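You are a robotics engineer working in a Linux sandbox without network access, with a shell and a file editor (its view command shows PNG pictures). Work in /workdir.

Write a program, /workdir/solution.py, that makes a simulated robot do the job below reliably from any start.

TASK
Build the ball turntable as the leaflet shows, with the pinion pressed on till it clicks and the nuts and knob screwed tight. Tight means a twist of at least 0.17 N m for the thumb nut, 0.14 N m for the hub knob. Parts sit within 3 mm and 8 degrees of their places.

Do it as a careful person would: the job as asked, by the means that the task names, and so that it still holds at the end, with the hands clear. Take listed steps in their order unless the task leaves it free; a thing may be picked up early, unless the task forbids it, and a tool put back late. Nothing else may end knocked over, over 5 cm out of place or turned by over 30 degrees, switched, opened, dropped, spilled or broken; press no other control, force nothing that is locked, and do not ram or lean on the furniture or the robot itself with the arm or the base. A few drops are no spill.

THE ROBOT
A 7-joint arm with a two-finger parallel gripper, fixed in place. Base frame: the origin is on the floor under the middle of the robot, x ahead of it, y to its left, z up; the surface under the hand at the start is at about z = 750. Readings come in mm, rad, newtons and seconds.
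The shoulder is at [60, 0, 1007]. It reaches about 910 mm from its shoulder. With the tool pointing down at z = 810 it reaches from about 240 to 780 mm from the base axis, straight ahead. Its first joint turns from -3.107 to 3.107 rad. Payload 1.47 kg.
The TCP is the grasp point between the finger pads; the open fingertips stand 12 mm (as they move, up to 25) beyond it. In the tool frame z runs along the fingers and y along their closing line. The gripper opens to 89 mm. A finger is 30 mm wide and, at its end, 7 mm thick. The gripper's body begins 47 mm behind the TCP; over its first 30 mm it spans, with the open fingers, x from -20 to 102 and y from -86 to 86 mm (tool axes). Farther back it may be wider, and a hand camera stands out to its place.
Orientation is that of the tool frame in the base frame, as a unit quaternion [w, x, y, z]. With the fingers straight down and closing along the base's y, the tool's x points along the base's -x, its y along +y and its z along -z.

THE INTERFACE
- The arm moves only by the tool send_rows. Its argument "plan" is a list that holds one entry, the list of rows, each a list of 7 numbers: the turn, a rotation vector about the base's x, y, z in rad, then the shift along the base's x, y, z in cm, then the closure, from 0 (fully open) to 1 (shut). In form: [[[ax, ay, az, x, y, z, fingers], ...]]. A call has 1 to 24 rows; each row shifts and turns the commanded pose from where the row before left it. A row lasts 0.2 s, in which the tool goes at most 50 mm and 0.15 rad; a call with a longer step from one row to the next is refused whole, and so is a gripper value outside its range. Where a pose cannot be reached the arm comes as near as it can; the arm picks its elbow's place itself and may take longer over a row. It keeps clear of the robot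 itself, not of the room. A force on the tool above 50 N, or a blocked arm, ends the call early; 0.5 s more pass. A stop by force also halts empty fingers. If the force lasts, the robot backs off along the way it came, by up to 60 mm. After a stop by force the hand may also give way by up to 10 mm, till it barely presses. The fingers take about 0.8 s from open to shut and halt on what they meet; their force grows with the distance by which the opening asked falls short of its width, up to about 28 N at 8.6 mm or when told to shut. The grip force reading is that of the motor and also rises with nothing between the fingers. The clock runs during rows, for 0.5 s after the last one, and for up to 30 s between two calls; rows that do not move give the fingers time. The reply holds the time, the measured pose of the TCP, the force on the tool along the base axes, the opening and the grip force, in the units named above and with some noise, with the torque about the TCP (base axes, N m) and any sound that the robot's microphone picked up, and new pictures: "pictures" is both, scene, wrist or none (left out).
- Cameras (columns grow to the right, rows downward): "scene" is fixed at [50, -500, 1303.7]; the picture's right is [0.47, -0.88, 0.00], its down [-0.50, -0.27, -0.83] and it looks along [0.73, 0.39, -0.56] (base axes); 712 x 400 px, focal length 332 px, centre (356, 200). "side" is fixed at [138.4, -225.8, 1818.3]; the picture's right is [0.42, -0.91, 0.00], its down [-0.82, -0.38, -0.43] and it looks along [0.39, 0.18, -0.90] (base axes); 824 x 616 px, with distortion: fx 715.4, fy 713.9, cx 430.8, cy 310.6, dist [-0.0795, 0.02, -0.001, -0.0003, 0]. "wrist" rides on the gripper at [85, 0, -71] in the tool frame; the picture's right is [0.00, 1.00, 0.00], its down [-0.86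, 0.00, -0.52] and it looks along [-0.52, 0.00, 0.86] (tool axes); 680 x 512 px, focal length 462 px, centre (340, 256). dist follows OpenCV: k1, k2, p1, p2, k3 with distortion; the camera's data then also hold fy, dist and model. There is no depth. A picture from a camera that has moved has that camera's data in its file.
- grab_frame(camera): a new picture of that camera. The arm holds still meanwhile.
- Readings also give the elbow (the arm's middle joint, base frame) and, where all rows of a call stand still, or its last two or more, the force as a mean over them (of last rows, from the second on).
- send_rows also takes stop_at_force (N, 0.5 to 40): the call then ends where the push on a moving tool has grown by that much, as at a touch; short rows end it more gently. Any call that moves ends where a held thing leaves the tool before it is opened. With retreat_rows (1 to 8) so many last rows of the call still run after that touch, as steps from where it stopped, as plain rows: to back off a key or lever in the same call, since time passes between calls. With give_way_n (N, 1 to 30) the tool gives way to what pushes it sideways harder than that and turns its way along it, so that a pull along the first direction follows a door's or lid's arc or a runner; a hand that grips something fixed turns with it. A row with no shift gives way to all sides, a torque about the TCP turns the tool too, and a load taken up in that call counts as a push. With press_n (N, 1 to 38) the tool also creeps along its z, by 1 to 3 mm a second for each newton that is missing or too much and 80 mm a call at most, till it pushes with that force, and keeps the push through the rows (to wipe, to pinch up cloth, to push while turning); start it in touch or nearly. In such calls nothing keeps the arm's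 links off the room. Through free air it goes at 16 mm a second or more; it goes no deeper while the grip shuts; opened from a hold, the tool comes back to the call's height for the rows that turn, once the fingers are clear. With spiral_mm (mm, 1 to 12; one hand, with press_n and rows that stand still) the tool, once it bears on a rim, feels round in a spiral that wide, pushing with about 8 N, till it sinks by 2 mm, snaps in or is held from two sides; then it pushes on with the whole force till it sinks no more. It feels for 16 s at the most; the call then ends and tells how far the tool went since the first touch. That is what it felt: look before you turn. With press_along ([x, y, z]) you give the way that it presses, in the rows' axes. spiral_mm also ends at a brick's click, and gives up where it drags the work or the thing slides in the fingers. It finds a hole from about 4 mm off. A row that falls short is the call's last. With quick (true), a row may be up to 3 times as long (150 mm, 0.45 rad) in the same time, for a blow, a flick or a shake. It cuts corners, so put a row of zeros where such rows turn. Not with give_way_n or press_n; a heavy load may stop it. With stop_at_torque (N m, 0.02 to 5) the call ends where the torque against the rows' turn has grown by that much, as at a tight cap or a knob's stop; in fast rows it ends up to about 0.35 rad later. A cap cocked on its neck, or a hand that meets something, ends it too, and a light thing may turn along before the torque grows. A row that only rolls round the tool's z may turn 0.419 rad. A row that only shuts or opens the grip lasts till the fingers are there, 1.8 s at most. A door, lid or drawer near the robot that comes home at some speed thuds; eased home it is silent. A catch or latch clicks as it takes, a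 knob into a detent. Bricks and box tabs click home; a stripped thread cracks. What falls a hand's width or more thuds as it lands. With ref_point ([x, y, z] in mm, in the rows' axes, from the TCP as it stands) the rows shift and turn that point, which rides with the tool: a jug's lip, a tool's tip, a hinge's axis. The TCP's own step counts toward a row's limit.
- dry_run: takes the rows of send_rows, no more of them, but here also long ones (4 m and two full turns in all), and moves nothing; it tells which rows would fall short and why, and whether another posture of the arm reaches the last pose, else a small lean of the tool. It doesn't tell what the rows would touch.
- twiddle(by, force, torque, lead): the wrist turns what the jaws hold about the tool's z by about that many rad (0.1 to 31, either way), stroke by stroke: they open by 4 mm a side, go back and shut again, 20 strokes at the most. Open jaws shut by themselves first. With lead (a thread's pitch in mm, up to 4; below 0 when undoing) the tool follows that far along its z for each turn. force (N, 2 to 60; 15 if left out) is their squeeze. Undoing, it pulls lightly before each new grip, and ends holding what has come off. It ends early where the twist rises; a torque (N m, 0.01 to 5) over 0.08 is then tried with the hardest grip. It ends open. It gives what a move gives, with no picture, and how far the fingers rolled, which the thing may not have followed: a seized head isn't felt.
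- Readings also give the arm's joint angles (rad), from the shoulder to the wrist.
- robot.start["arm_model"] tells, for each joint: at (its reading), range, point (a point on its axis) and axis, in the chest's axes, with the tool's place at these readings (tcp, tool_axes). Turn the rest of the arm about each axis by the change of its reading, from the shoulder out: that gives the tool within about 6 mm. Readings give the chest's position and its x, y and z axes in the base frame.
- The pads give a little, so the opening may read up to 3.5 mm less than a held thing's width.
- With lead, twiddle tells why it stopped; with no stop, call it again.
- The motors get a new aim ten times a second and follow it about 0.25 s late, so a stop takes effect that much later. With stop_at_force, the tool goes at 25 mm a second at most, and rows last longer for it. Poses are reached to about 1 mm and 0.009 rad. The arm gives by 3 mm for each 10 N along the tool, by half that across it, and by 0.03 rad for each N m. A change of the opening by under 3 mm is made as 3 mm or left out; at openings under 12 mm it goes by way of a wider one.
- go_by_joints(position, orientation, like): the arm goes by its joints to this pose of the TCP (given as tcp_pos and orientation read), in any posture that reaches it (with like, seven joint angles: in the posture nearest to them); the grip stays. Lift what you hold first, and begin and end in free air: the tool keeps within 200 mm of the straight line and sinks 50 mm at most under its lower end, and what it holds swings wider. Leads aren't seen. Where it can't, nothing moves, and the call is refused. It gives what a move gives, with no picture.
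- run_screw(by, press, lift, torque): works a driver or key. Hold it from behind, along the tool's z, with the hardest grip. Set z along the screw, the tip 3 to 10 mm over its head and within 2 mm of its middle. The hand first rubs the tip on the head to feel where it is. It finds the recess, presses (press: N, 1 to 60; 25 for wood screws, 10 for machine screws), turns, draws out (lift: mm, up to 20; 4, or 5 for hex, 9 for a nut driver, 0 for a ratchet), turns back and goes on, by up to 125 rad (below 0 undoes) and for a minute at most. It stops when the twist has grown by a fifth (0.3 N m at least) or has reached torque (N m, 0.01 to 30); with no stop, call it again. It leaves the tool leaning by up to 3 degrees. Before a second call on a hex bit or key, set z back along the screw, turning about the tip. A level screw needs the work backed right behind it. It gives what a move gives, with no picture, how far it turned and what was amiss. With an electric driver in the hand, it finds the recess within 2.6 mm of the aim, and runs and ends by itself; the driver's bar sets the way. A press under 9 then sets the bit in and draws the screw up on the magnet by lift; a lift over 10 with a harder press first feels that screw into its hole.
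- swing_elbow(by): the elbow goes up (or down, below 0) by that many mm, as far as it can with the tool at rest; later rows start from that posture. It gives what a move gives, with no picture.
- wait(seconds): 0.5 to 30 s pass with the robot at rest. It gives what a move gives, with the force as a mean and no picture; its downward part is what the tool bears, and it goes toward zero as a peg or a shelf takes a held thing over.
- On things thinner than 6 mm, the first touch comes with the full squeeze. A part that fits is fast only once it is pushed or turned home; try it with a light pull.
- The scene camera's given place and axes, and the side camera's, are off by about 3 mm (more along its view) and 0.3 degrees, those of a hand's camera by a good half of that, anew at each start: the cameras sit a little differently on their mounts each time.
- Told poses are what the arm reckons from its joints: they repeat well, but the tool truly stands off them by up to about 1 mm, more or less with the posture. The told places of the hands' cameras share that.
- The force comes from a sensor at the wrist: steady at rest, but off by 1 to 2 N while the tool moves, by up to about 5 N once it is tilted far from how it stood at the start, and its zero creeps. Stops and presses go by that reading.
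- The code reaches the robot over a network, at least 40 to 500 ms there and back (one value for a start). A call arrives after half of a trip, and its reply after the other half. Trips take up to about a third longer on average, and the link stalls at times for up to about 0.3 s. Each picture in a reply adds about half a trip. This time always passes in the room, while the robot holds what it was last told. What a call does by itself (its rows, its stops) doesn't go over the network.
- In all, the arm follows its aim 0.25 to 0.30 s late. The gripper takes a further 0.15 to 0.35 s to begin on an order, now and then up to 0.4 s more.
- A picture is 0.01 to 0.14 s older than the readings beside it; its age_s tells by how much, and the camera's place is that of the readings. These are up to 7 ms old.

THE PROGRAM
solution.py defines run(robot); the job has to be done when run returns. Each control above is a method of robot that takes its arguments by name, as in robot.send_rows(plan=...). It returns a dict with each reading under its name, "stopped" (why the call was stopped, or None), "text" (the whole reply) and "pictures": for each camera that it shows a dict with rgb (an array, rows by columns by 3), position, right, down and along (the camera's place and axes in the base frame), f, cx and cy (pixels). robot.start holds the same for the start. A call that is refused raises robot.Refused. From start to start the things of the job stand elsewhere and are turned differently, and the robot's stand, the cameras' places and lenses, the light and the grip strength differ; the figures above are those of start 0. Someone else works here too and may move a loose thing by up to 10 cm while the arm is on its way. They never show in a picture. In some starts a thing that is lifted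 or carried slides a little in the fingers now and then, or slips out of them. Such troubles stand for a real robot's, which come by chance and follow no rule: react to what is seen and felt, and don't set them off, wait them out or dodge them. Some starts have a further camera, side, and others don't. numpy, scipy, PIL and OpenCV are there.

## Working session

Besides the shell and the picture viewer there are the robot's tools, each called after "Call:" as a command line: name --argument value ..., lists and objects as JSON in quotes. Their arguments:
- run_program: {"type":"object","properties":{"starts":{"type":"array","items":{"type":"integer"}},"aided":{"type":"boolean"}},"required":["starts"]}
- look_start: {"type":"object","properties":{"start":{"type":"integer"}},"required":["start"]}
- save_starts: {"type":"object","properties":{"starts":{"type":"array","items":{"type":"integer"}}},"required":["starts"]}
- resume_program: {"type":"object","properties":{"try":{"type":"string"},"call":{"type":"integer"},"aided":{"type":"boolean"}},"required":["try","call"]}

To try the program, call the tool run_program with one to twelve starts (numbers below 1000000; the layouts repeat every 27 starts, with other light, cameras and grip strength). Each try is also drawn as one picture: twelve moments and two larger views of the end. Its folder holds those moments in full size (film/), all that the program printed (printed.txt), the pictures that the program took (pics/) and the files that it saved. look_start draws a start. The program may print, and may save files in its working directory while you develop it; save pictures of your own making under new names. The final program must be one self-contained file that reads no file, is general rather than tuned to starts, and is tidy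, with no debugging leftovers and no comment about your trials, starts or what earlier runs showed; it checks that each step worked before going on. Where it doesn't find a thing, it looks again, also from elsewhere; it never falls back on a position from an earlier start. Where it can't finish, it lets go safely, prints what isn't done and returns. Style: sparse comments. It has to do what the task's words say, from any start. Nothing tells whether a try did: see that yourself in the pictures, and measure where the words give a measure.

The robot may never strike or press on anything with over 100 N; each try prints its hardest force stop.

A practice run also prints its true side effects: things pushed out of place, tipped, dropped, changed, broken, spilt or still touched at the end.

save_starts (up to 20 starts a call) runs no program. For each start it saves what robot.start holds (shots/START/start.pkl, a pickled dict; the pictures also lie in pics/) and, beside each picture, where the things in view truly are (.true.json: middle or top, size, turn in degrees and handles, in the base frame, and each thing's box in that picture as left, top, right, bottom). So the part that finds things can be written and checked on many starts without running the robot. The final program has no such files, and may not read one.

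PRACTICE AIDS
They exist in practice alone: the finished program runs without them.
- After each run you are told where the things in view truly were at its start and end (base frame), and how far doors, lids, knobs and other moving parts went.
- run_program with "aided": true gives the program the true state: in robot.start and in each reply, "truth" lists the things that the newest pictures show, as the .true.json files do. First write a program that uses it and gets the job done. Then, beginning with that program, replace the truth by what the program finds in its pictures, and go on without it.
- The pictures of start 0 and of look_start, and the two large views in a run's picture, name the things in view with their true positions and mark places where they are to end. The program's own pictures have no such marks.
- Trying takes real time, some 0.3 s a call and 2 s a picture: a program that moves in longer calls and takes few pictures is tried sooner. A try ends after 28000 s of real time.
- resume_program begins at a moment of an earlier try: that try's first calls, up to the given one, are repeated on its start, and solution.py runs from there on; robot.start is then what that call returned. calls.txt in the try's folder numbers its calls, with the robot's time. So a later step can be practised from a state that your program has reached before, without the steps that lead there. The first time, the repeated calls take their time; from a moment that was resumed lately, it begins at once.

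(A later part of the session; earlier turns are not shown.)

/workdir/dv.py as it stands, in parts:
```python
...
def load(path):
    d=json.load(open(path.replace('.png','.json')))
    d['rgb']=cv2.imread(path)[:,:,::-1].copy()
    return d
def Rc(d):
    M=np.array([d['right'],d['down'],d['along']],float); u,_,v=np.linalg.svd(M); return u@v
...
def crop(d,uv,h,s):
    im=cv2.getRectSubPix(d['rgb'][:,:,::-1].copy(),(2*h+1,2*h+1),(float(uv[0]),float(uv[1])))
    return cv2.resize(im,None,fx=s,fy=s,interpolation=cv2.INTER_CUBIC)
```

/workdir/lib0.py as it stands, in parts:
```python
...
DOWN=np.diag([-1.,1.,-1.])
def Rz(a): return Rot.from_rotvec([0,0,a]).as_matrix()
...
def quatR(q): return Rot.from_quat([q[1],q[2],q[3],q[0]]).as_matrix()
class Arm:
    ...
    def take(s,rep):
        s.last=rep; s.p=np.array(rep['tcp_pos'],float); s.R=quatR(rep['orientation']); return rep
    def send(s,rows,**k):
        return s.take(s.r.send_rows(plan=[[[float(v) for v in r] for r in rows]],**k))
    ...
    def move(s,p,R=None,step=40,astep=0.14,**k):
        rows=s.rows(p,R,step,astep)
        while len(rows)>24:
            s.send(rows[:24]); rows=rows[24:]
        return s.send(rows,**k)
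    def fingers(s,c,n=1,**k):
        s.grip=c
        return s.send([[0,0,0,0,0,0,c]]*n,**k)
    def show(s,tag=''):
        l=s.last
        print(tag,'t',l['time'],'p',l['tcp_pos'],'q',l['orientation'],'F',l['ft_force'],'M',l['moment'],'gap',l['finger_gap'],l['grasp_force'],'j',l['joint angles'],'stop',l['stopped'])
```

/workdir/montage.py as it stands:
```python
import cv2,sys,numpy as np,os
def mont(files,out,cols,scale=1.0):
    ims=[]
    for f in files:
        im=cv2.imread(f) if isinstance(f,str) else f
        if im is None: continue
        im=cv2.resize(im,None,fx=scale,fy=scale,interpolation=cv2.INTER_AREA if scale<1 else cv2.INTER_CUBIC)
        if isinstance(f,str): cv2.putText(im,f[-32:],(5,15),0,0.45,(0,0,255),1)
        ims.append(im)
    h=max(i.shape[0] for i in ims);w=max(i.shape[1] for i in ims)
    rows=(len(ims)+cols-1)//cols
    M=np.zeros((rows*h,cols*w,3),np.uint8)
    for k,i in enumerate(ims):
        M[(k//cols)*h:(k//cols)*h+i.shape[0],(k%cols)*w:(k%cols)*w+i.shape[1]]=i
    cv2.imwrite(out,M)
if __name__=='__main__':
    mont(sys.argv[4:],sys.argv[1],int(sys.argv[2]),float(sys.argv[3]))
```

View /workdir/pics/m1.png

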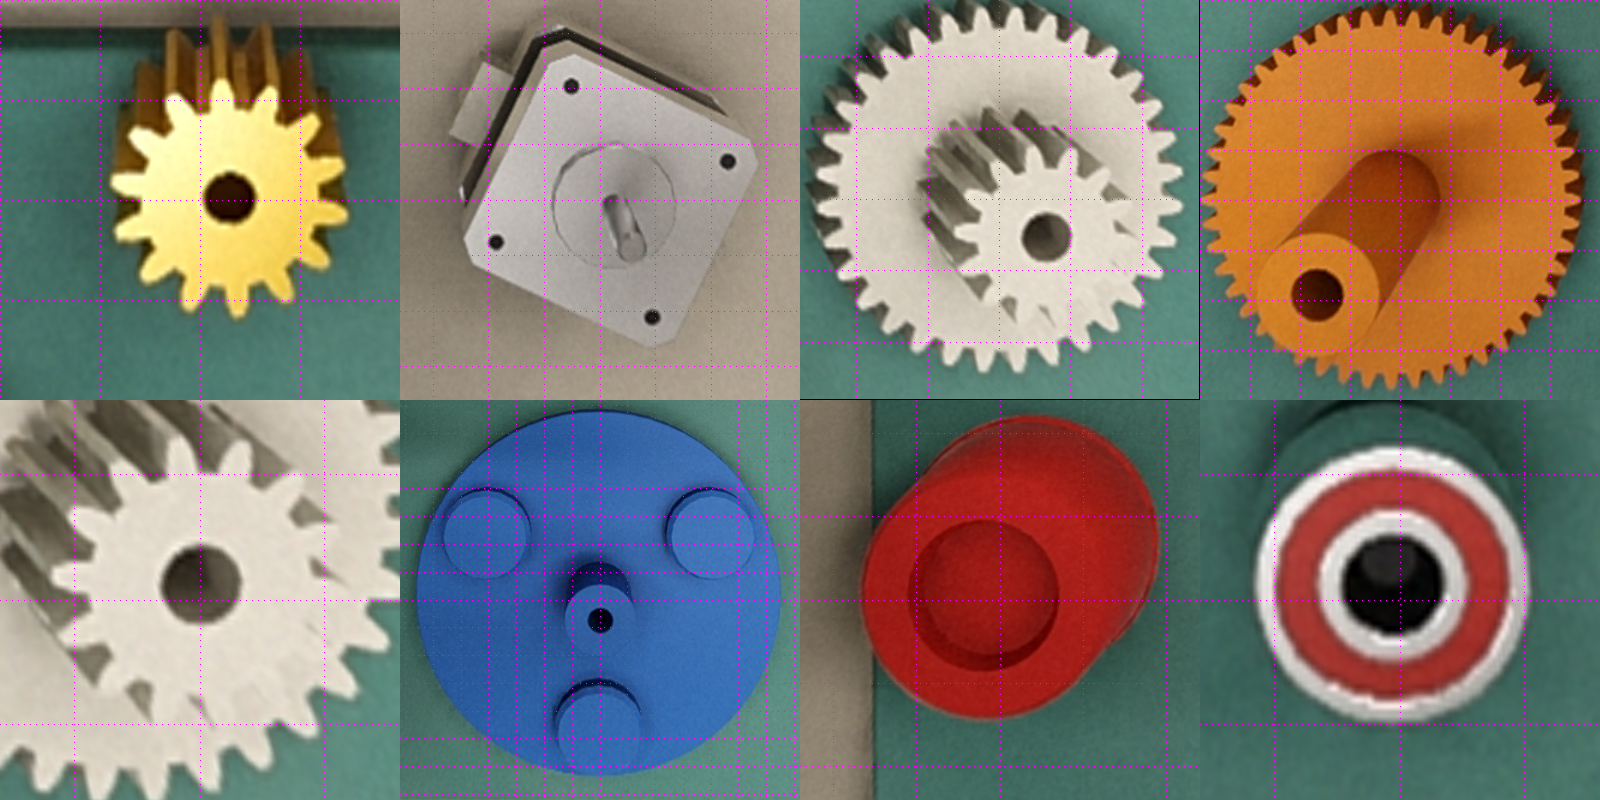

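```bash
cd /workdir; python3 - <<'E'
from dv import *
from lib0 import *
import pickle
ims=[]
for i in list(range(12)):
    d=pickle.load(open(f'shots/{i}/start.pkl','rb'))
    w=d['pictures']['wrist']; R=quatR(d['orientation'])
    print(i,((w['position']-np.array(d['tcp_pos']))@R).round(2),(Rc(w)@R).round(4)[[0,2]].tolist(),w['f'],w['cx'],w['cy'],d['finger_gap'])
    ims.append(np.hstack([crop(w,(135,345),25,3),crop(w,(545,345),25,3)]))
mont(ims,'pics/m1.png',4)
E
```

```text
0 [ 84.95  -0.42 -71.13] [[-0.001, 1.0, -0.0009], [-0.516, 0.0002, 0.8566]] 461.9 340.0 256.0 88.8
1 [ 85.46   0.87 -70.97] [[-0.0017, 1.0, 0.0011], [-0.5163, -0.0018, 0.8564]] 461.9 340.0 256.0 88.9
2 [ 84.5    0.76 -70.8 ] [[0.0001, 1.0, -0.0015], [-0.5152, 0.0013, 0.8571]] 461.9 340.0 256.0 88.9
3 [ 84.1   0.4 -71. ] [[0.0001, 1.0, -0.0004], [-0.5168, 0.0004, 0.8561]] 461.9 340.0 256.0 88.8
4 [ 85.7   -0.84 -71.1 ] [[0.001, 1.0, 0.0004], [-0.5167, 0.0001, 0.8562]] 461.9 340.0 256.0 88.8
5 [ 84.3   0.5 -71. ] [[0.001, 1.0, 0.0007], [-0.519, -0.0001, 0.8548]] 461.9 340.0 256.0 88.8
6 [ 84.     0.57 -70.8 ] [[-0.0017, 1.0, -0.0009], [-0.5167, -0.0001, 0.8562]] 461.9 340.0 256.0 88.7
7 [ 85.9   -0.63 -71.2 ] [[-0.0012, 1.0, -0.0008], [-0.5166, 0.0001, 0.8562]] 461.9 340.0 256.0 88.8
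8 [ 83.76   0.64 -71.17] [[-0.0007, 1.0, 0.0006], [-0.516, -0.0009, 0.8566]] 461.9 340.0 256.0 88.9
9 [ 84.2   0.6 -71. ] [[0.0005, 1.0, 0.0014], [-0.5184, -0.001, 0.8552]] 461.9 340.0 256.0 88.7
10 [ 84.8  -0.4 -71.2] [[-0.0008, 1.0, 0.001], [-0.5174, -0.0013, 0.8557]] 461.9 340.0 256.0 89.0
11 [ 85.1   1.2 -70.9] [[-0.0, 1.0, -0.0009], [-0.5187, 0.0008, 0.855]] 461.9 340.0 256.0 88.8
```

View /workdir/pics/m1.png

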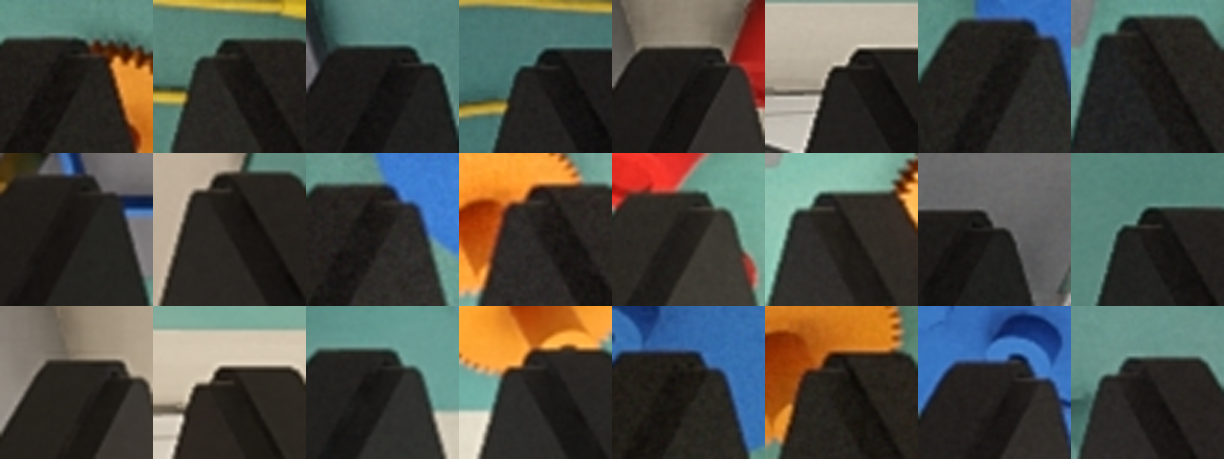

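```bash
cd /workdir; cat > solution.py <<'E'
import sys; sys.path.insert(0,'/workdir')
from lib0 import *
def q(R):
    x=Rot.from_matrix(R).as_quat(); return [x[3],x[0],x[1],x[2]]
def run(robot):
    a=Arm(robot)
    R=Rz(-np.pi/2)@DOWN
    t=time.time()
    a.take(robot.go_by_joints(position=[500,300,1080],orientation=q(R),like=[0.54,0.1,0,1.6,0,1.4,-1.0])); a.show('gbj'); print(a.last['text'],time.time()-t)
    for y in (300,100,-100,-300):
        a.move([500,y,1080],R,pictures='wrist'); a.show('sv')
    a.move([450,-100,950],R); a.show('low')
    for k in range(3):
        a.send([[0,0,0,0,0,0,0]]); a.show('zero')
    for k in range(4):
        a.send([[0,0,0,0.02,0,0,0]]); a.show('0.2x')
    for k in range(4):
        a.send([[0,0,0,0,-0.03,0,0]]); a.show('-0.3y')
    for k in range(3):
        a.move([450,-100,950],R); a.show('corr')
    a.take(robot.wait(seconds=1)); a.show('wait')
    a.move([380,0,900],R,pictures='wrist')
    for c in (0.25,0.5,0.73,0.87,1.0,0):
        a.fingers(c,pictures='wrist'); a.show('fing'); 
    a.move([580,-20,930],R)
    for yaw in (-30,-90,-150,-210,-270,-330):
        a.move([580,-20,920],Rz(np.radians(yaw))@DOWN,pictures='wrist'); a.show('yaw')
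    a.move([580,20,920],R)
    a.move([580,20,880],R,pictures='both'); a.show('b')
    a.move([540,40,850],R,pictures='wrist'); a.show('b')
    a.move([620,40,850],R,pictures='wrist'); a.show('b')
    a.move([620,40,950],R)
    print(robot.dry_run(plan=[[[0,0,0,20,-50,-15,0]]])['text'])
E
```

```text
(no output)
```

Call:
run_program --starts '[0,27]'

```text
start 0: the program ran to its end; ended at 61 s after 41 calls; force stops 0; side effects: none; picture: runs/005_start0/film.png
truly, at the start (base frame, mm): pancake stepper middle [395.0, 332.0, 768.0], turned 64.0 degrees; double gear middle [556.0, 279.0, 765.0], turned -17.0 degrees; ball bearing middle [568.0, 215.0, 767.0], turned -90.0 degrees; big gear middle [658.0, 158.0, 774.0], turned -90.0 degrees; spacer tube middle [685.0, 280.0, 779.0], turned -90.0 degrees; spacer tube middle [501.0, 77.0, 779.0], turned 43.0 degrees; bridge plate middle [538.0, 155.0, 767.0], turned 0.0 degrees; round platter middle [640.0, -212.0, 766.0], turned -90.0 degrees; ball stand middle [695.0, -332.0, 771.0], turned -90.0 degrees; practice ball middle [459.0, -102.0, 776.0], turned -44.0 degrees; ball stand middle [611.0, -339.0, 771.0], turned 176.0 degrees; practice ball middle [409.0, -408.0, 770.0], turned 13.0 degrees; ball stand middle [550.0, -346.0, 771.0], turned -36.0 degrees; practice ball middle [502.0, -275.0, 776.0], turned -154.0 degrees; thumb nut middle [682.0, 30.0, 762.0], turned -90.0 degrees; thumb nut middle [682.0, -25.0, 762.0], turned -90.0 degrees
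truly, at the end (base frame, mm): pancake stepper middle [395.0, 332.0, 768.0], turned 64.0 degrees; double gear middle [556.0, 279.0, 765.0], turned -17.0 degrees; ball bearing middle [568.0, 215.0, 767.0], turned -90.0 degrees; big gear middle [658.0, 158.0, 774.0], turned -90.0 degrees; spacer tube middle [685.0, 280.0, 779.0], turned -90.0 degrees; spacer tube middle [501.0, 77.0, 779.0], turned 43.0 degrees; bridge plate middle [538.0, 155.0, 767.0], turned 0.0 degrees; round platter middle [640.0, -212.0, 766.0], turned -90.0 degrees; ball stand middle [695.0, -332.0, 771.0], turned -90.0 degrees; practice ball middle [459.0, -102.0, 776.0], turned -44.0 degrees; ball stand middle [611.0, -339.0, 771.0], turned 176.0 degrees; practice ball middle [409.0, -408.0, 770.0], turned 13.0 degrees; ball stand middle [550.0, -346.0, 771.0], turned -36.0 degrees; practice ball middle [502.0, -275.0, 776.0], turned -154.0 degrees; thumb nut middle [682.0, 30.0, 762.0], turned -90.0 degrees; thumb nut middle [682.0, -25.0, 762.0], turned -90.0 degrees
1] q [-0.001, 0.705, 0.71, 0.005] F [0.2, 0.6, 0.4] M [-0.09, 0.04, -0.01] gap 24.0 0.0 j [0.201, -0.445, -0.202, 2.665, -0.098, 0.911, -1.499] stop None
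fing t 32.9 p [379.5, 0.4, 900.1] q [-0.001, 0.705, 0.71, 0.005] F [0.2, 0.5, 0.3] M [-0.08, 0.04, 0.0] gap 12.0 0.1 j [0.201, -0.445, -0.202, 2.665, -0.098, 0.911, -1.499] stop None
fing t 34.3 p [379.5, 0.4, 900.1] q [-0.001, 0.705, 0.71, 0.005] F [0.2, 0.5, 0.2] M [-0.08, 0.04, -0.01] gap 0.0 22.8 j [0.201, -0.445, -0.202, 2.665, -0.098, 0.911, -1.499] stop None
fing t 36.5 p [379.5, 0.4, 900.1] q [-0.001, 0.705, 0.71, 0.005] F [0.1, 0.5, 0.4] M [-0.08, 0.03, -0.01] gap 88.8 0.1 j [0.201, -0.445, -0.202, 2.665, -0.098, 0.911, -1.499] stop None
yaw t 40.8 p [579.6, -19.9, 920.0] q [0.004, 0.259, 0.966, 0.004] F [-0.2, 0.5, -0.3] M [-0.06, -0.03, -0.01] gap 88.8 0.0 j [0.087, 0.206, -0.136, 1.929, 0.04, 1.002, -2.686] stop None
yaw t 43.2 p [579.7, -19.6, 920.0] q [-0.003, 0.708, 0.706, -0.003] F [0.0, 0.2, 0.3] M [-0.04, 0.0, -0.01] gap 88.8 0.1 j [0.164, 0.222, -0.218, 1.909, 0.054, 1.026, -1.646] stop None
yaw t 45.6 p [579.2, -19.8, 920.0] q [0.0, 0.966, 0.26, 0.001] F [-0.3, 0.5, 0.4] M [-0.06, -0.04, -0.01] gap 88.8 0.0 j [0.243, 0.216, -0.3, 1.923, 0.077, 1.012, -0.618] stop None
yaw t 47.9 p [580.3, -20.5, 920.2] q [0.002, 0.966, -0.259, 0.0] F [-0.2, 0.4, 0.2] M [-0.05, -0.03, 0.01] gap 88.8 0.1 j [0.394, 0.237, -0.468, 1.913, 0.122, 1.021, 0.398] stop None
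yaw t 50.3 p [579.8, -19.0, 919.7] q [0.001, -0.707, 0.707, 0.002] F [-0.3, 0.7, -0.1] M [-0.1, -0.03, 0.0] gap 88.8 0.0 j [0.487, 0.25, -0.567, 1.915, 0.159, 1.025, 1.419] stop None
yaw t 52.8 p [580.2, -20.2, 919.7] q [-0.001, -0.26, 0.966, 0.0] F [-0.1, 0.3, 0.4] M [-0.05, -0.01, 0.0] gap 88.8 0.0 j [0.634, 0.279, -0.733, 1.911, 0.216, 1.031, 2.424] stop None
b t 58.1 p [580.5, 4.4, 919.6] q [-0.002, 0.348, 0.938, 0.001] F [0.0, 0.4, 0.2] M [-0.05, -0.02, -0.01] gap 88.8 0.0 j [0.993, 1.648, -2.04, 1.799, 1.541, 2.047, 3.058] stop None
b t 59.1 p [580.5, 4.2, 919.7] q [-0.001, 0.348, 0.938, 0.001] F [0.1, 0.5, 0.3] M [-0.05, 0.0, -0.01] gap 88.8 0.0 j [0.993, 1.648, -2.04, 1.799, 1.541, 2.047, 3.058] stop None
b t 60.1 p [580.5, 4.2, 919.7] q [-0.001, 0.348, 0.938, 0.001] F [0.2, 0.5, 0.4] M [-0.05, 0.01, -0.01] gap 88.8 0.1 j [0.993, 1.648, -2.04, 1.799, 1.541, 2.047, 3.058] stop None
would fall short: row 1 (row 1: joint 7 at its end (1 is at the shoulder); short by 227.0 mm and 0.0 rad; no clear posture reaches the last pose from here)

start 27: the program ran to its end; ended at 58 s after 41 calls; force stops 0; side effects: none; picture: runs/005_start27/film.png
truly, at the start (base frame, mm): pancake stepper middle [395.0, 332.0, 768.0], turned 64.0 degrees; double gear middle [556.0, 279.0, 765.0], turned -17.0 degrees; ball bearing middle [568.0, 215.0, 767.0], turned -90.0 degrees; big gear middle [658.0, 158.0, 774.0], turned -90.0 degrees; spacer tube middle [685.0, 280.0, 779.0], turned -90.0 degrees; spacer tube middle [501.0, 77.0, 779.0], turned 43.0 degrees; bridge plate middle [538.0, 155.0, 767.0], turned 0.0 degrees; round platter middle [640.0, -212.0, 766.0], turned -90.0 degrees; ball stand middle [695.0, -332.0, 771.0], turned -90.0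 degrees; practice ball middle [459.0, -102.0, 776.0], turned -44.0 degrees; ball stand middle [611.0, -339.0, 771.0], turned 176.0 degrees; practice ball middle [409.0, -408.0, 770.0], turned 13.0 degrees; ball stand middle [550.0, -346.0, 771.0], turned -36.0 degrees; practice ball middle [502.0, -275.0, 776.0], turned -154.0 degrees; thumb nut middle [682.0, 30.0, 762.0], turned -90.0 degrees; thumb nut middle [682.0, -25.0, 762.0], turned -90.0 degrees
truly, at the end (base frame, mm): pancake stepper middle [395.0, 332.0, 768.0], turned 64.0 degrees; double gear middle [556.0, 279.0, 765.0], turned -17.0 degrees; ball bearing middle [568.0, 215.0, 767.0], turned -90.0 degrees; big gear middle [658.0, 158.0, 774.0], turned -90.0 degrees; spacer tube middle [685.0, 280.0, 779.0], turned -90.0 degrees; spacer tube middle [501.0, 77.0, 779.0], turned 43.0 degrees; bridge plate middle [538.0, 155.0, 767.0], turned 0.0 degrees; round platter middle [640.0, -212.0, 766.0], turned -90.0 degrees; ball stand middle [695.0, -332.0, 771.0], turned -90.0 degrees; practice ball middle [459.0, -102.0, 776.0], turned -44.0 degrees; ball stand middle [611.0, -339.0, 771.0], turned 176.0 degrees; practice ball middle [409.0, -408.0, 770.0], turned 13.0 degrees; ball stand middle [550.0, -346.0, 771.0], turned -36.0 degrees; practice ball middle [502.0, -275.0, 776.0], turned -154.0 degrees; thumb nut middle [682.0, 30.0, 762.0], turned -90.0 degrees; thumb nut middle [682.0, -25.0, 762.0], turned -90.0 degrees
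9.5, -0.1, 899.8] q [0.0, 0.707, 0.707, 0.0] F [0.0, 0.2, -0.2] M [-0.03, -0.02, 0.01] gap 23.9 0.0 j [0.194, -0.438, -0.19, 2.66, -0.103, 0.915, -1.487] stop None
fing t 33.2 p [379.5, -0.1, 899.8] q [0.0, 0.707, 0.707, 0.0] F [-0.1, 0.2, -0.2] M [-0.03, -0.03, 0.0] gap 12.0 0.1 j [0.194, -0.438, -0.19, 2.66, -0.103, 0.915, -1.487] stop None
fing t 34.4 p [379.5, -0.1, 899.8] q [0.0, 0.707, 0.707, 0.0] F [-0.1, 0.2, -0.1] M [-0.02, -0.04, 0.01] gap 0.0 20.9 j [0.194, -0.438, -0.19, 2.66, -0.103, 0.915, -1.487] stop None
fing t 36.3 p [379.5, -0.1, 899.8] q [0.0, 0.707, 0.707, 0.0] F [0.0, 0.1, -0.1] M [-0.01, -0.03, 0.01] gap 88.9 0.1 j [0.194, -0.438, -0.19, 2.66, -0.103, 0.915, -1.487] stop None
yaw t 40.4 p [580.3, -20.2, 921.1] q [-0.002, 0.261, 0.965, -0.001] F [-0.2, 0.4, -0.3] M [-0.05, -0.04, 0.01] gap 88.9 0.0 j [0.082, 0.216, -0.129, 1.909, 0.031, 1.023, -2.676] stop None
yaw t 42.6 p [580.5, -20.0, 919.7] q [0.0, 0.706, 0.708, 0.003] F [-0.1, 0.4, 0.0] M [-0.05, -0.03, 0.01] gap 88.9 0.0 j [0.155, 0.215, -0.209, 1.92, 0.058, 1.009, -1.653] stop None
yaw t 44.8 p [579.5, -20.1, 920.4] q [-0.001, 0.967, 0.256, -0.001] F [-0.1, 0.1, 0.1] M [-0.01, -0.03, 0.01] gap 88.9 0.0 j [0.298, 0.225, -0.365, 1.915, 0.096, 1.021, -0.625] stop None
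yaw t 47.1 p [580.1, -19.7, 920.0] q [0.001, 0.966, -0.259, -0.003] F [-0.2, 0.4, 0.0] M [-0.06, -0.03, 0.01] gap 88.9 0.0 j [0.38, 0.239, -0.454, 1.908, 0.12, 1.028, 0.398] stop None
yaw t 49.3 p [580.4, -20.0, 920.3] q [0.001, 0.708, -0.706, -0.001] F [0.1, 0.2, -0.1] M [-0.01, 0.0, 0.02] gap 88.9 0.1 j [0.471, 0.25, -0.553, 1.909, 0.152, 1.026, 1.421] stop None
yaw t 51.5 p [580.0, -19.6, 920.8] q [-0.001, -0.259, 0.966, -0.004] F [0.0, 0.2, 0.0] M [-0.02, 0.0, 0.0] gap 88.9 0.0 j [0.627, 0.272, -0.719, 1.915, 0.199, 1.026, 2.44] stop None
b t 55.0 p [580.2, 3.5, 919.4] q [0.001, 0.349, 0.937, 0.0] F [0.2, 0.6, 0.1] M [-0.08, 0.02, 0.01] gap 88.9 0.0 j [1.014, 1.616, -2.012, 1.806, 1.511, 2.009, 3.06] stop None
b t 55.9 p [580.2, 3.5, 919.4] q [0.002, 0.349, 0.937, -0.001] F [0.1, 0.5, 0.1] M [-0.06, 0.01, 0.01] gap 88.9 0.0 j [1.012, 1.616, -2.012, 1.806, 1.511, 2.009, 3.06] stop None
b t 56.7 p [580.2, 3.5, 919.4] q [0.002, 0.349, 0.937, -0.001] F [0.2, 0.4, 0.1] M [-0.06, 0.02, 0.01] gap 88.9 0.1 j [1.012, 1.616, -2.012, 1.806, 1.51, 2.009, 3.06] stop None
would fall short: row 1 (row 1: joint 7 at its end (1 is at the shoulder); short by 225.0 mm and 0.0 rad; no clear posture reaches the last pose from here)
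```

```bash
cd /workdir; head -42 runs/005_start0/printed.txt | cut -c1-135 | sed 's/ M \[[^]]*\]//' ; ls runs/005_start0/pics/*.png | xargs -n1 basename | tr '\n' ' '; stat -c '%y' runs/005_start0/pics/000_wrist.png runs/005_start0/film.png runs/005_start27/pics/000_wrist.png runs/005_start27/film.png solution.py
```

```text
gbj t 2.4 p [500.0, 299.8, 1080.1] q [-0.002, 0.708, 0.706, 0.0] F [-0.2, 0.6, 0.0] gap 88.8 0.2 j [0.606, 0.19
time: 2.4
tcp_pos: [500.0, 299.8, 1080.1]
orientation: [-0.002, 0.708, 0.706, 0.0]
ft_force: [-0.2, 0.6, 0.0]
moment: [-0.09, -0.02, -0.01]
finger_gap: 88.8
grasp_force: 0.2
joint angles: [0.606, 0.194, -0.01, 1.478, 0.007, 1.471, -0.972]
elbow: [149.0, 61.0, 1284.1]
chest position: [0.0, 0.0, 1007.0]
chest axes: [[1.0, 0.0, 0.0], [0.0, 1.0, 0.0], [0.0, 0.0, 1.0]] 3.106086015701294
sv t 3.3 p [499.6, 300.3, 1080.1] q [0.002, 0.708, 0.706, -0.001] F [0.1, 0.5, 0.6] gap 88.8 0.0 j [0.609, 0.194
sv t 5.2 p [500.4, 99.7, 1079.5] q [-0.001, 0.705, 0.709, 0.002] F [0.1, 0.4, 0.0] gap 88.8 0.1 j [0.4, -0.096, 
sv t 7.0 p [500.2, -99.9, 1079.8] q [0.001, 0.708, 0.706, -0.002] F [-0.1, 0.5, 0.4] gap 88.8 0.1 j [0.201, -0.
sv t 9.0 p [499.9, -300.5, 1080.4] q [0.0, 0.704, 0.71, -0.001] F [0.3, 0.4, 0.3] gap 88.8 0.0 j [-0.087, 0.229,
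low t 11.1 p [450.4, -99.4, 950.5] q [0.001, 0.708, 0.707, 0.001] F [-0.1, 0.7, 0.4] gap 88.8 0.1 j [0.134, -0.2
zero t 12.0 p [450.6, -99.8, 950.8] q [0.001, 0.708, 0.707, 0.002] F [-0.1, 0.6, 0.3] gap 88.8 0.0 j [0.134, -0.
zero t 12.9 p [450.6, -99.8, 950.7] q [0.001, 0.708, 0.707, 0.002] F [-0.2, 0.5, 0.4] gap 88.8 0.0 j [0.134, -0
zero t 13.8 p [450.6, -99.8, 950.8] q [0.001, 0.708, 0.707, 0.002] F [-0.2, 0.5, 0.3] gap 88.8 0.1 j [0.134, -0
0.2x t 14.6 p [450.6, -99.8, 950.8] q [0.001, 0.708, 0.707, 0.002] F [-0.1, 0.5, 0.3] gap 88.8 0.1 j [0.134, -0
0.2x t 15.5 p [450.6, -99.8, 950.8] q [0.001, 0.708, 0.707, 0.002] F [0.0, 0.6, 0.2] gap 88.8 0.0 j [0.134, -0.218,
0.2x t 16.4 p [450.6, -99.8, 950.8] q [0.001, 0.708, 0.707, 0.002] F [-0.1, 0.6, 0.3] gap 88.8 0.0 j [0.134, -0
0.2x t 17.3 p [451.5, -99.5, 950.6] q [0.001, 0.708, 0.707, 0.002] F [-0.2, 0.4, 0.3] gap 88.8 0.1 j [0.136, -0
-0.3y t 18.2 p [451.5, -99.5, 950.5] q [0.001, 0.708, 0.707, 0.002] F [-0.2, 0.4, 0.3] gap 88.8 0.0 j [0.136, -
-0.3y t 19.1 p [451.0, -101.0, 950.4] q [0.001, 0.708, 0.707, 0.002] F [0.0, 0.2, 0.1] gap 88.8 0.0 j [0.134, -0.21
-0.3y t 19.9 p [451.0, -100.9, 950.4] q [0.001, 0.708, 0.707, 0.002] F [0.1, 0.1, -0.1] gap 88.8 0.1 j [0.134, -0.
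-0.3y t 20.8 p [451.0, -100.9, 950.4] q [0.001, 0.708, 0.707, 0.002] F [0.1, 0.3, 0.1] gap 88.8 0.0 j [0.134, -0.2
corr t 21.7 p [450.3, -100.1, 949.3] q [0.001, 0.708, 0.707, 0.002] F [-0.4, 0.7, 0.1] gap 88.8 0.0 j [0.134, -0.
corr t 22.6 p [449.6, -100.5, 950.7] q [-0.001, 0.708, 0.706, -0.003] F [0.1, 0.4, 0.5] gap 88.8 0.0 j [0.134, -0.
corr t 23.5 p [450.5, -99.8, 949.5] q [-0.001, 0.708, 0.706, -0.003] F [0.1, 0.2, 0.6] gap 88.8 0.1 j [0.136, -0.2
wait t 25.1 p [450.4, -99.9, 949.5] q [-0.001, 0.708, 0.706, -0.003] F [0.1, 0.2, 0.5] gap 88.8 0.0 j [0.134, -0.2
fing t 28.4 p [379.5, 0.4, 900.1] q [-0.001, 0.705, 0.71, 0.005] F [0.1, 0.7, 0.4] gap 66.8 0.0 j [0.201, -0.445, -
fing t 30.0 p [379.5, 0.4, 900.1] q [-0.001, 0.705, 0.71, 0.005] F [0.0, 0.5, 0.5] gap 44.8 0.0 j [0.201, -0.445
fing t 31.5 p [379.5, 0.4, 900.1] q [-0.001, 0.705, 0.71, 0.005] F [0.2, 0.6, 0.4] gap 24.0 0.0 j [0.201, -0.445
fing t 32.9 p [379.5, 0.4, 900.1] q [-0.001, 0.705, 0.71, 0.005] F [0.2, 0.5, 0.3] gap 12.0 0.1 j [0.201, -0.445, 
fing t 34.3 p [379.5, 0.4, 900.1] q [-0.001, 0.705, 0.71, 0.005] F [0.2, 0.5, 0.2] gap 0.0 22.8 j [0.201, -0.445
fing t 36.5 p [379.5, 0.4, 900.1] q [-0.001, 0.705, 0.71, 0.005] F [0.1, 0.5, 0.4] gap 88.8 0.1 j [0.201, -0.445
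yaw t 40.8 p [579.6, -19.9, 920.0] q [0.004, 0.259, 0.966, 0.004] F [-0.2, 0.5, -0.3] gap 88.8 0.0 j [0.087, 0.
yaw t 43.2 p [579.7, -19.6, 920.0] q [-0.003, 0.708, 0.706, -0.003] F [0.0, 0.2, 0.3] gap 88.8 0.1 j [0.164, 0.22
yaw t 45.6 p [579.2, -19.8, 920.0] q [0.0, 0.966, 0.26, 0.001] F [-0.3, 0.5, 0.4] gap 88.8 0.0 j [0.243, 0.216,
yaw t 47.9 p [580.3, -20.5, 920.2] q [0.002, 0.966, -0.259, 0.0] F [-0.2, 0.4, 0.2] gap 88.8 0.1 j [0.394, 0.237
000_scene.png 000_side.png 000_wrist.png 002_wrist.png 003_wrist.png 005_wrist.png 006_wrist.png 026_wrist.png 028_wrist.png 029_wrist.png 030_wrist.png 031_wrist.png 033_wrist.png 034_wrist.png 037_wrist.png 038_wrist.png 039_wrist.png 041_wrist.png 042_wrist.png 043_wrist.png 046_scene.png 046_wrist.png 047_wrist.png 048_wrist.png 1970-01-01 00:00:00.000000000 +0000
1970-01-01 00:00:00.000000000 +0000
1970-01-01 00:00:00.000000000 +0000
1970-01-01 00:00:00.000000000 +0000
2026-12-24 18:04:17.403366833 +0000
```

```bash
cd /workdir; cat > solution.py <<'E'
import sys; sys.path.insert(0,'/workdir')
from lib0 import *
def q(R):
    x=Rot.from_matrix(R).as_quat(); return [x[3],x[0],x[1],x[2]]
def run(robot):
    a=Arm(robot)
    R=Rz(-np.pi/2)@DOWN
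    P=np.array([580.,0,1050])
    a.take(robot.go_by_joints(position=list(P),orientation=q(R),like=[0,0.1,0,1.6,0,1.4,-1.57]))
    def st(tag,d,n=1,**k):
        t=time.time()
        a.send([[0,0,0,*(np.array(d)/10/n),0]]*n,**k); P[:]+=d
        print(tag,d,(a.p-P).round(1),(Rot.from_matrix(a.R@R.T).as_rotvec()*1000).round(),a.last['time'],round(time.time()-t,2))
    st('z',[0,0,0]);st('z',[0,0,0])
    for k in range(8): st('d',[0,0,-5])
    for k in range(5): st('d4',[0,0,-8],4)
    for k in range(5): st('df',[0,0,-8],1,stop_at_force=5)
    for k in range(8): st('d1',[0,0,-1])
    for k in range(10): st('x',[0.2,0,0])
    for k in range(6): st('xz',[0.2,0,-2])
    for k in range(3): st('far',[-100,0,0],3);st('far',[100,0,0],3);st('z',[0,0,0])
    for k in range(3): st('pr',[0,0,0],1,give_way_n=3)
    for k in range(3): st('gw',[0,0,-5],1,give_way_n=3)
E
```

```text
(no output)
```

Call:
run_program --starts '[1]' --aided true

```text
start 1: the program ran to its end; ended at 58 s after 60 calls; force stops 0; side effects: none; picture: runs/006_start1/film.png
truly, at the start (base frame, mm): pancake stepper middle [443.0, 189.0, 772.0], turned 13.0 degrees; double gear middle [639.0, 204.0, 765.0], turned -89.0 degrees; ball bearing middle [568.0, 115.0, 767.0], turned -90.0 degrees; big gear middle [658.0, 58.0, 774.0], turned -90.0 degrees; spacer tube middle [685.0, 180.0, 779.0], turned -90.0 degrees; spacer tube middle [685.0, 134.0, 779.0], turned -90.0 degrees; bridge plate middle [538.0, 55.0, 767.0], turned 0.0 degrees; round platter middle [640.0, -312.0, 766.0], turned -90.0 degrees; ball stand middle [704.0, -468.0, 771.0], turned 73.0 degrees; practice ball middle [470.0, -293.0, 776.0], turned 56.0 degrees; ball stand middle [627.0, -432.0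, 771.0], turned -90.0 degrees; practice ball middle [415.0, -423.0, 770.0], turned -165.0 degrees; ball stand middle [559.0, -432.0, 771.0], turned -90.0 degrees; practice ball middle [487.0, -438.0, 776.0], turned -15.0 degrees; thumb nut middle [682.0, -70.0, 762.0], turned -90.0 degrees; thumb nut middle [682.0, -125.0, 762.0], turned -90.0 degrees
truly, at the end (base frame, mm): pancake stepper middle [443.0, 189.0, 772.0], turned 13.0 degrees; double gear middle [639.0, 204.0, 765.0], turned -89.0 degrees; ball bearing middle [568.0, 115.0, 767.0], turned -90.0 degrees; big gear middle [658.0, 58.0, 774.0], turned -90.0 degrees; spacer tube middle [685.0, 180.0, 779.0], turned -90.0 degrees; spacer tube middle [685.0, 134.0, 779.0], turned -90.0 degrees; bridge plate middle [538.0, 55.0, 767.0], turned 0.0 degrees; round platter middle [640.0, -312.0, 766.0], turned -90.0 degrees; ball stand middle [704.0, -468.0, 771.0], turned 73.0 degrees; practice ball middle [470.0, -293.0, 776.0], turned 56.0 degrees; ball stand middle [627.0, -432.0, 771.0], turned -90.0 degrees; practice ball middle [415.0, -423.0, 770.0], turned -165.0 degrees; ball stand middle [559.0, -432.0, 771.0], turned -90.0 degrees; practice ball middle [487.0, -438.0, 776.0], turned -15.0 degrees; thumb nut middle [682.0, -70.0, 762.0], turned -90.0 degrees; thumb nut middle [682.0, -125.0, 762.0], turned -90.0 degrees
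[ 4.  1. -1.] 16.3 1.81
d4 [0, 0, -8] [ 0.4  0.1 -0.1] [ 4.  1. -1.] 17.7 2.22
df [0, 0, -8] [ 0.   0.1 -0.2] [ 4.  1. -0.] 18.6 1.3
df [0, 0, -8] [ 0.1 -0.  -0.3] [ 4.  1. -1.] 19.6 1.35
df [0, 0, -8] [-0.1  0.3 -0.7] [ 4.  1. -1.] 20.6 1.29
df [0, 0, -8] [0.3 0.3 0.5] [ 4.  1. -1.] 21.5 1.29
df [0, 0, -8] [ 0.1  0.2 -0.1] [ 4.  1. -1.] 22.5 1.55
d1 [0, 0, -1] [ 0.3  0.3 -0.1] [ 4.  1. -1.] 23.3 1.08
d1 [0, 0, -1] [ 0.2  0.  -0.2] [ 4.  1. -1.] 24.2 1.07
d1 [0, 0, -1] [ 0.   0.2 -0.1] [ 4.  1. -1.] 25.0 1.04
d1 [0, 0, -1] [ 0.   0.4 -0.3] [ 4.  1. -1.] 25.8 1.05
d1 [0, 0, -1] [ 0.   0.2 -0.5] [ 4.  1. -1.] 26.7 1.07
d1 [0, 0, -1] [0.  0.2 0.5] [ 4.  1. -1.] 27.5 1.31
d1 [0, 0, -1] [-0.1  0.2  0.5] [ 4.  1. -1.] 28.3 1.08
d1 [0, 0, -1] [ 0.   0.3 -0.2] [ 4.  1. -1.] 29.2 1.11
x [0.2, 0, 0] [-0.3  0.3 -0.2] [ 4.  1. -1.] 30.0 1.07
x [0.2, 0, 0] [-0.4  0.3 -0.1] [ 4.  1. -1.] 30.9 1.04
x [0.2, 0, 0] [ 0.4  0.1 -0.4] [ 4.  1. -1.] 31.7 1.04
x [0.2, 0, 0] [ 0.2  0.2 -0.2] [ 4.  1. -1.] 32.5 1.35
x [0.2, 0, 0] [-0.   0.2 -0.2] [ 4.  1. -1.] 33.4 1.05
x [0.2, 0, 0] [-0.2  0.2 -0.2] [ 4.  1. -1.] 34.2 1.06
x [0.2, 0, 0] [-0.4  0.2 -0.2] [ 4.  1. -1.] 35.0 1.07
x [0.2, 0, 0] [ 0.5 -0.2 -0.4] [ 4.  1. -0.] 35.9 1.05
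x [0.2, 0, 0] [ 0.4 -0.3 -0.3] [ 4.  1. -1.] 36.7 1.02
x [0.2, 0, 0] [ 0.2 -0.3 -0.3] [ 4.  1. -1.] 37.5 1.33
xz [0.2, 0, -2] [-0.3 -0.1 -0.5] [ 4.  1. -1.] 38.4 0.94
xz [0.2, 0, -2] [-0.4 -0.1 -0.3] [ 4.  1. -1.] 39.2 1.02
xz [0.2, 0, -2] [-0.5 -0.3 -0.6] [ 4.  1. -1.] 40.0 0.73
xz [0.2, 0, -2] [-0.4  0.1 -0.4] [ 4.  1. -1.] 40.9 0.72
xz [0.2, 0, -2] [-0.6 -0.1 -0.2] [ 4.  1. -1.] 41.7 0.59
xz [0.2, 0, -2] [ 0.3 -0.3  0.5] [ 4.  1. -1.] 42.6 1.33
far [-100, 0, 0] [-0.4  0.2 -0.1] [ 6.  0. -1.] 44.0 1.51
far [100, 0, 0] [ 0.3 -0.4  0.5] [ 4.  1. -1.] 45.2 1.42
z [0, 0, 0] [-0.1 -0.3  0. ] [ 4.  1. -1.] 46.0 0.99
far [-100, 0, 0] [0.3 0.  0. ] [ 6.  0. -1.] 47.4 1.68
far [100, 0, 0] [1.  0.4 0.2] [ 6.  3. -1.] 48.6 1.96
z [0, 0, 0] [ 0.1  0.3 -0.2] [ 4.  1. -1.] 49.5 1.02
far [-100, 0, 0] [ 0.1  0.1 -0.2] [ 6. -3. -3.] 50.7 0.9
far [100, 0, 0] [0.9 0.1 0. ] [ 4.  4. -1.] 52.0 0.84
z [0, 0, 0] [-0.1  0.3 -0.3] [ 4.  1. -1.] 52.8 0.84
pr [0, 0, 0] [-0.1  0.3 -0.3] [ 4.  1. -1.] 53.6 1.36
pr [0, 0, 0] [-0.1  0.3 -0.4] [ 4.  1. -1.] 54.5 1.06
pr [0, 0, 0] [-0.1  0.3 -0.4] [ 4.  1. -1.] 55.3 1.06
gw [0, 0, -5] [ 0.2  0.1 -0.5] [ 4.  1. -1.] 56.1 1.07
gw [0, 0, -5] [-0.  -0.  -0.5] [ 4.  1. -1.] 57.0 0.72
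gw [0, 0, -5] [ 0.1  0.2 -0.1] [ 4.  1. -1.] 57.8 1.03
```

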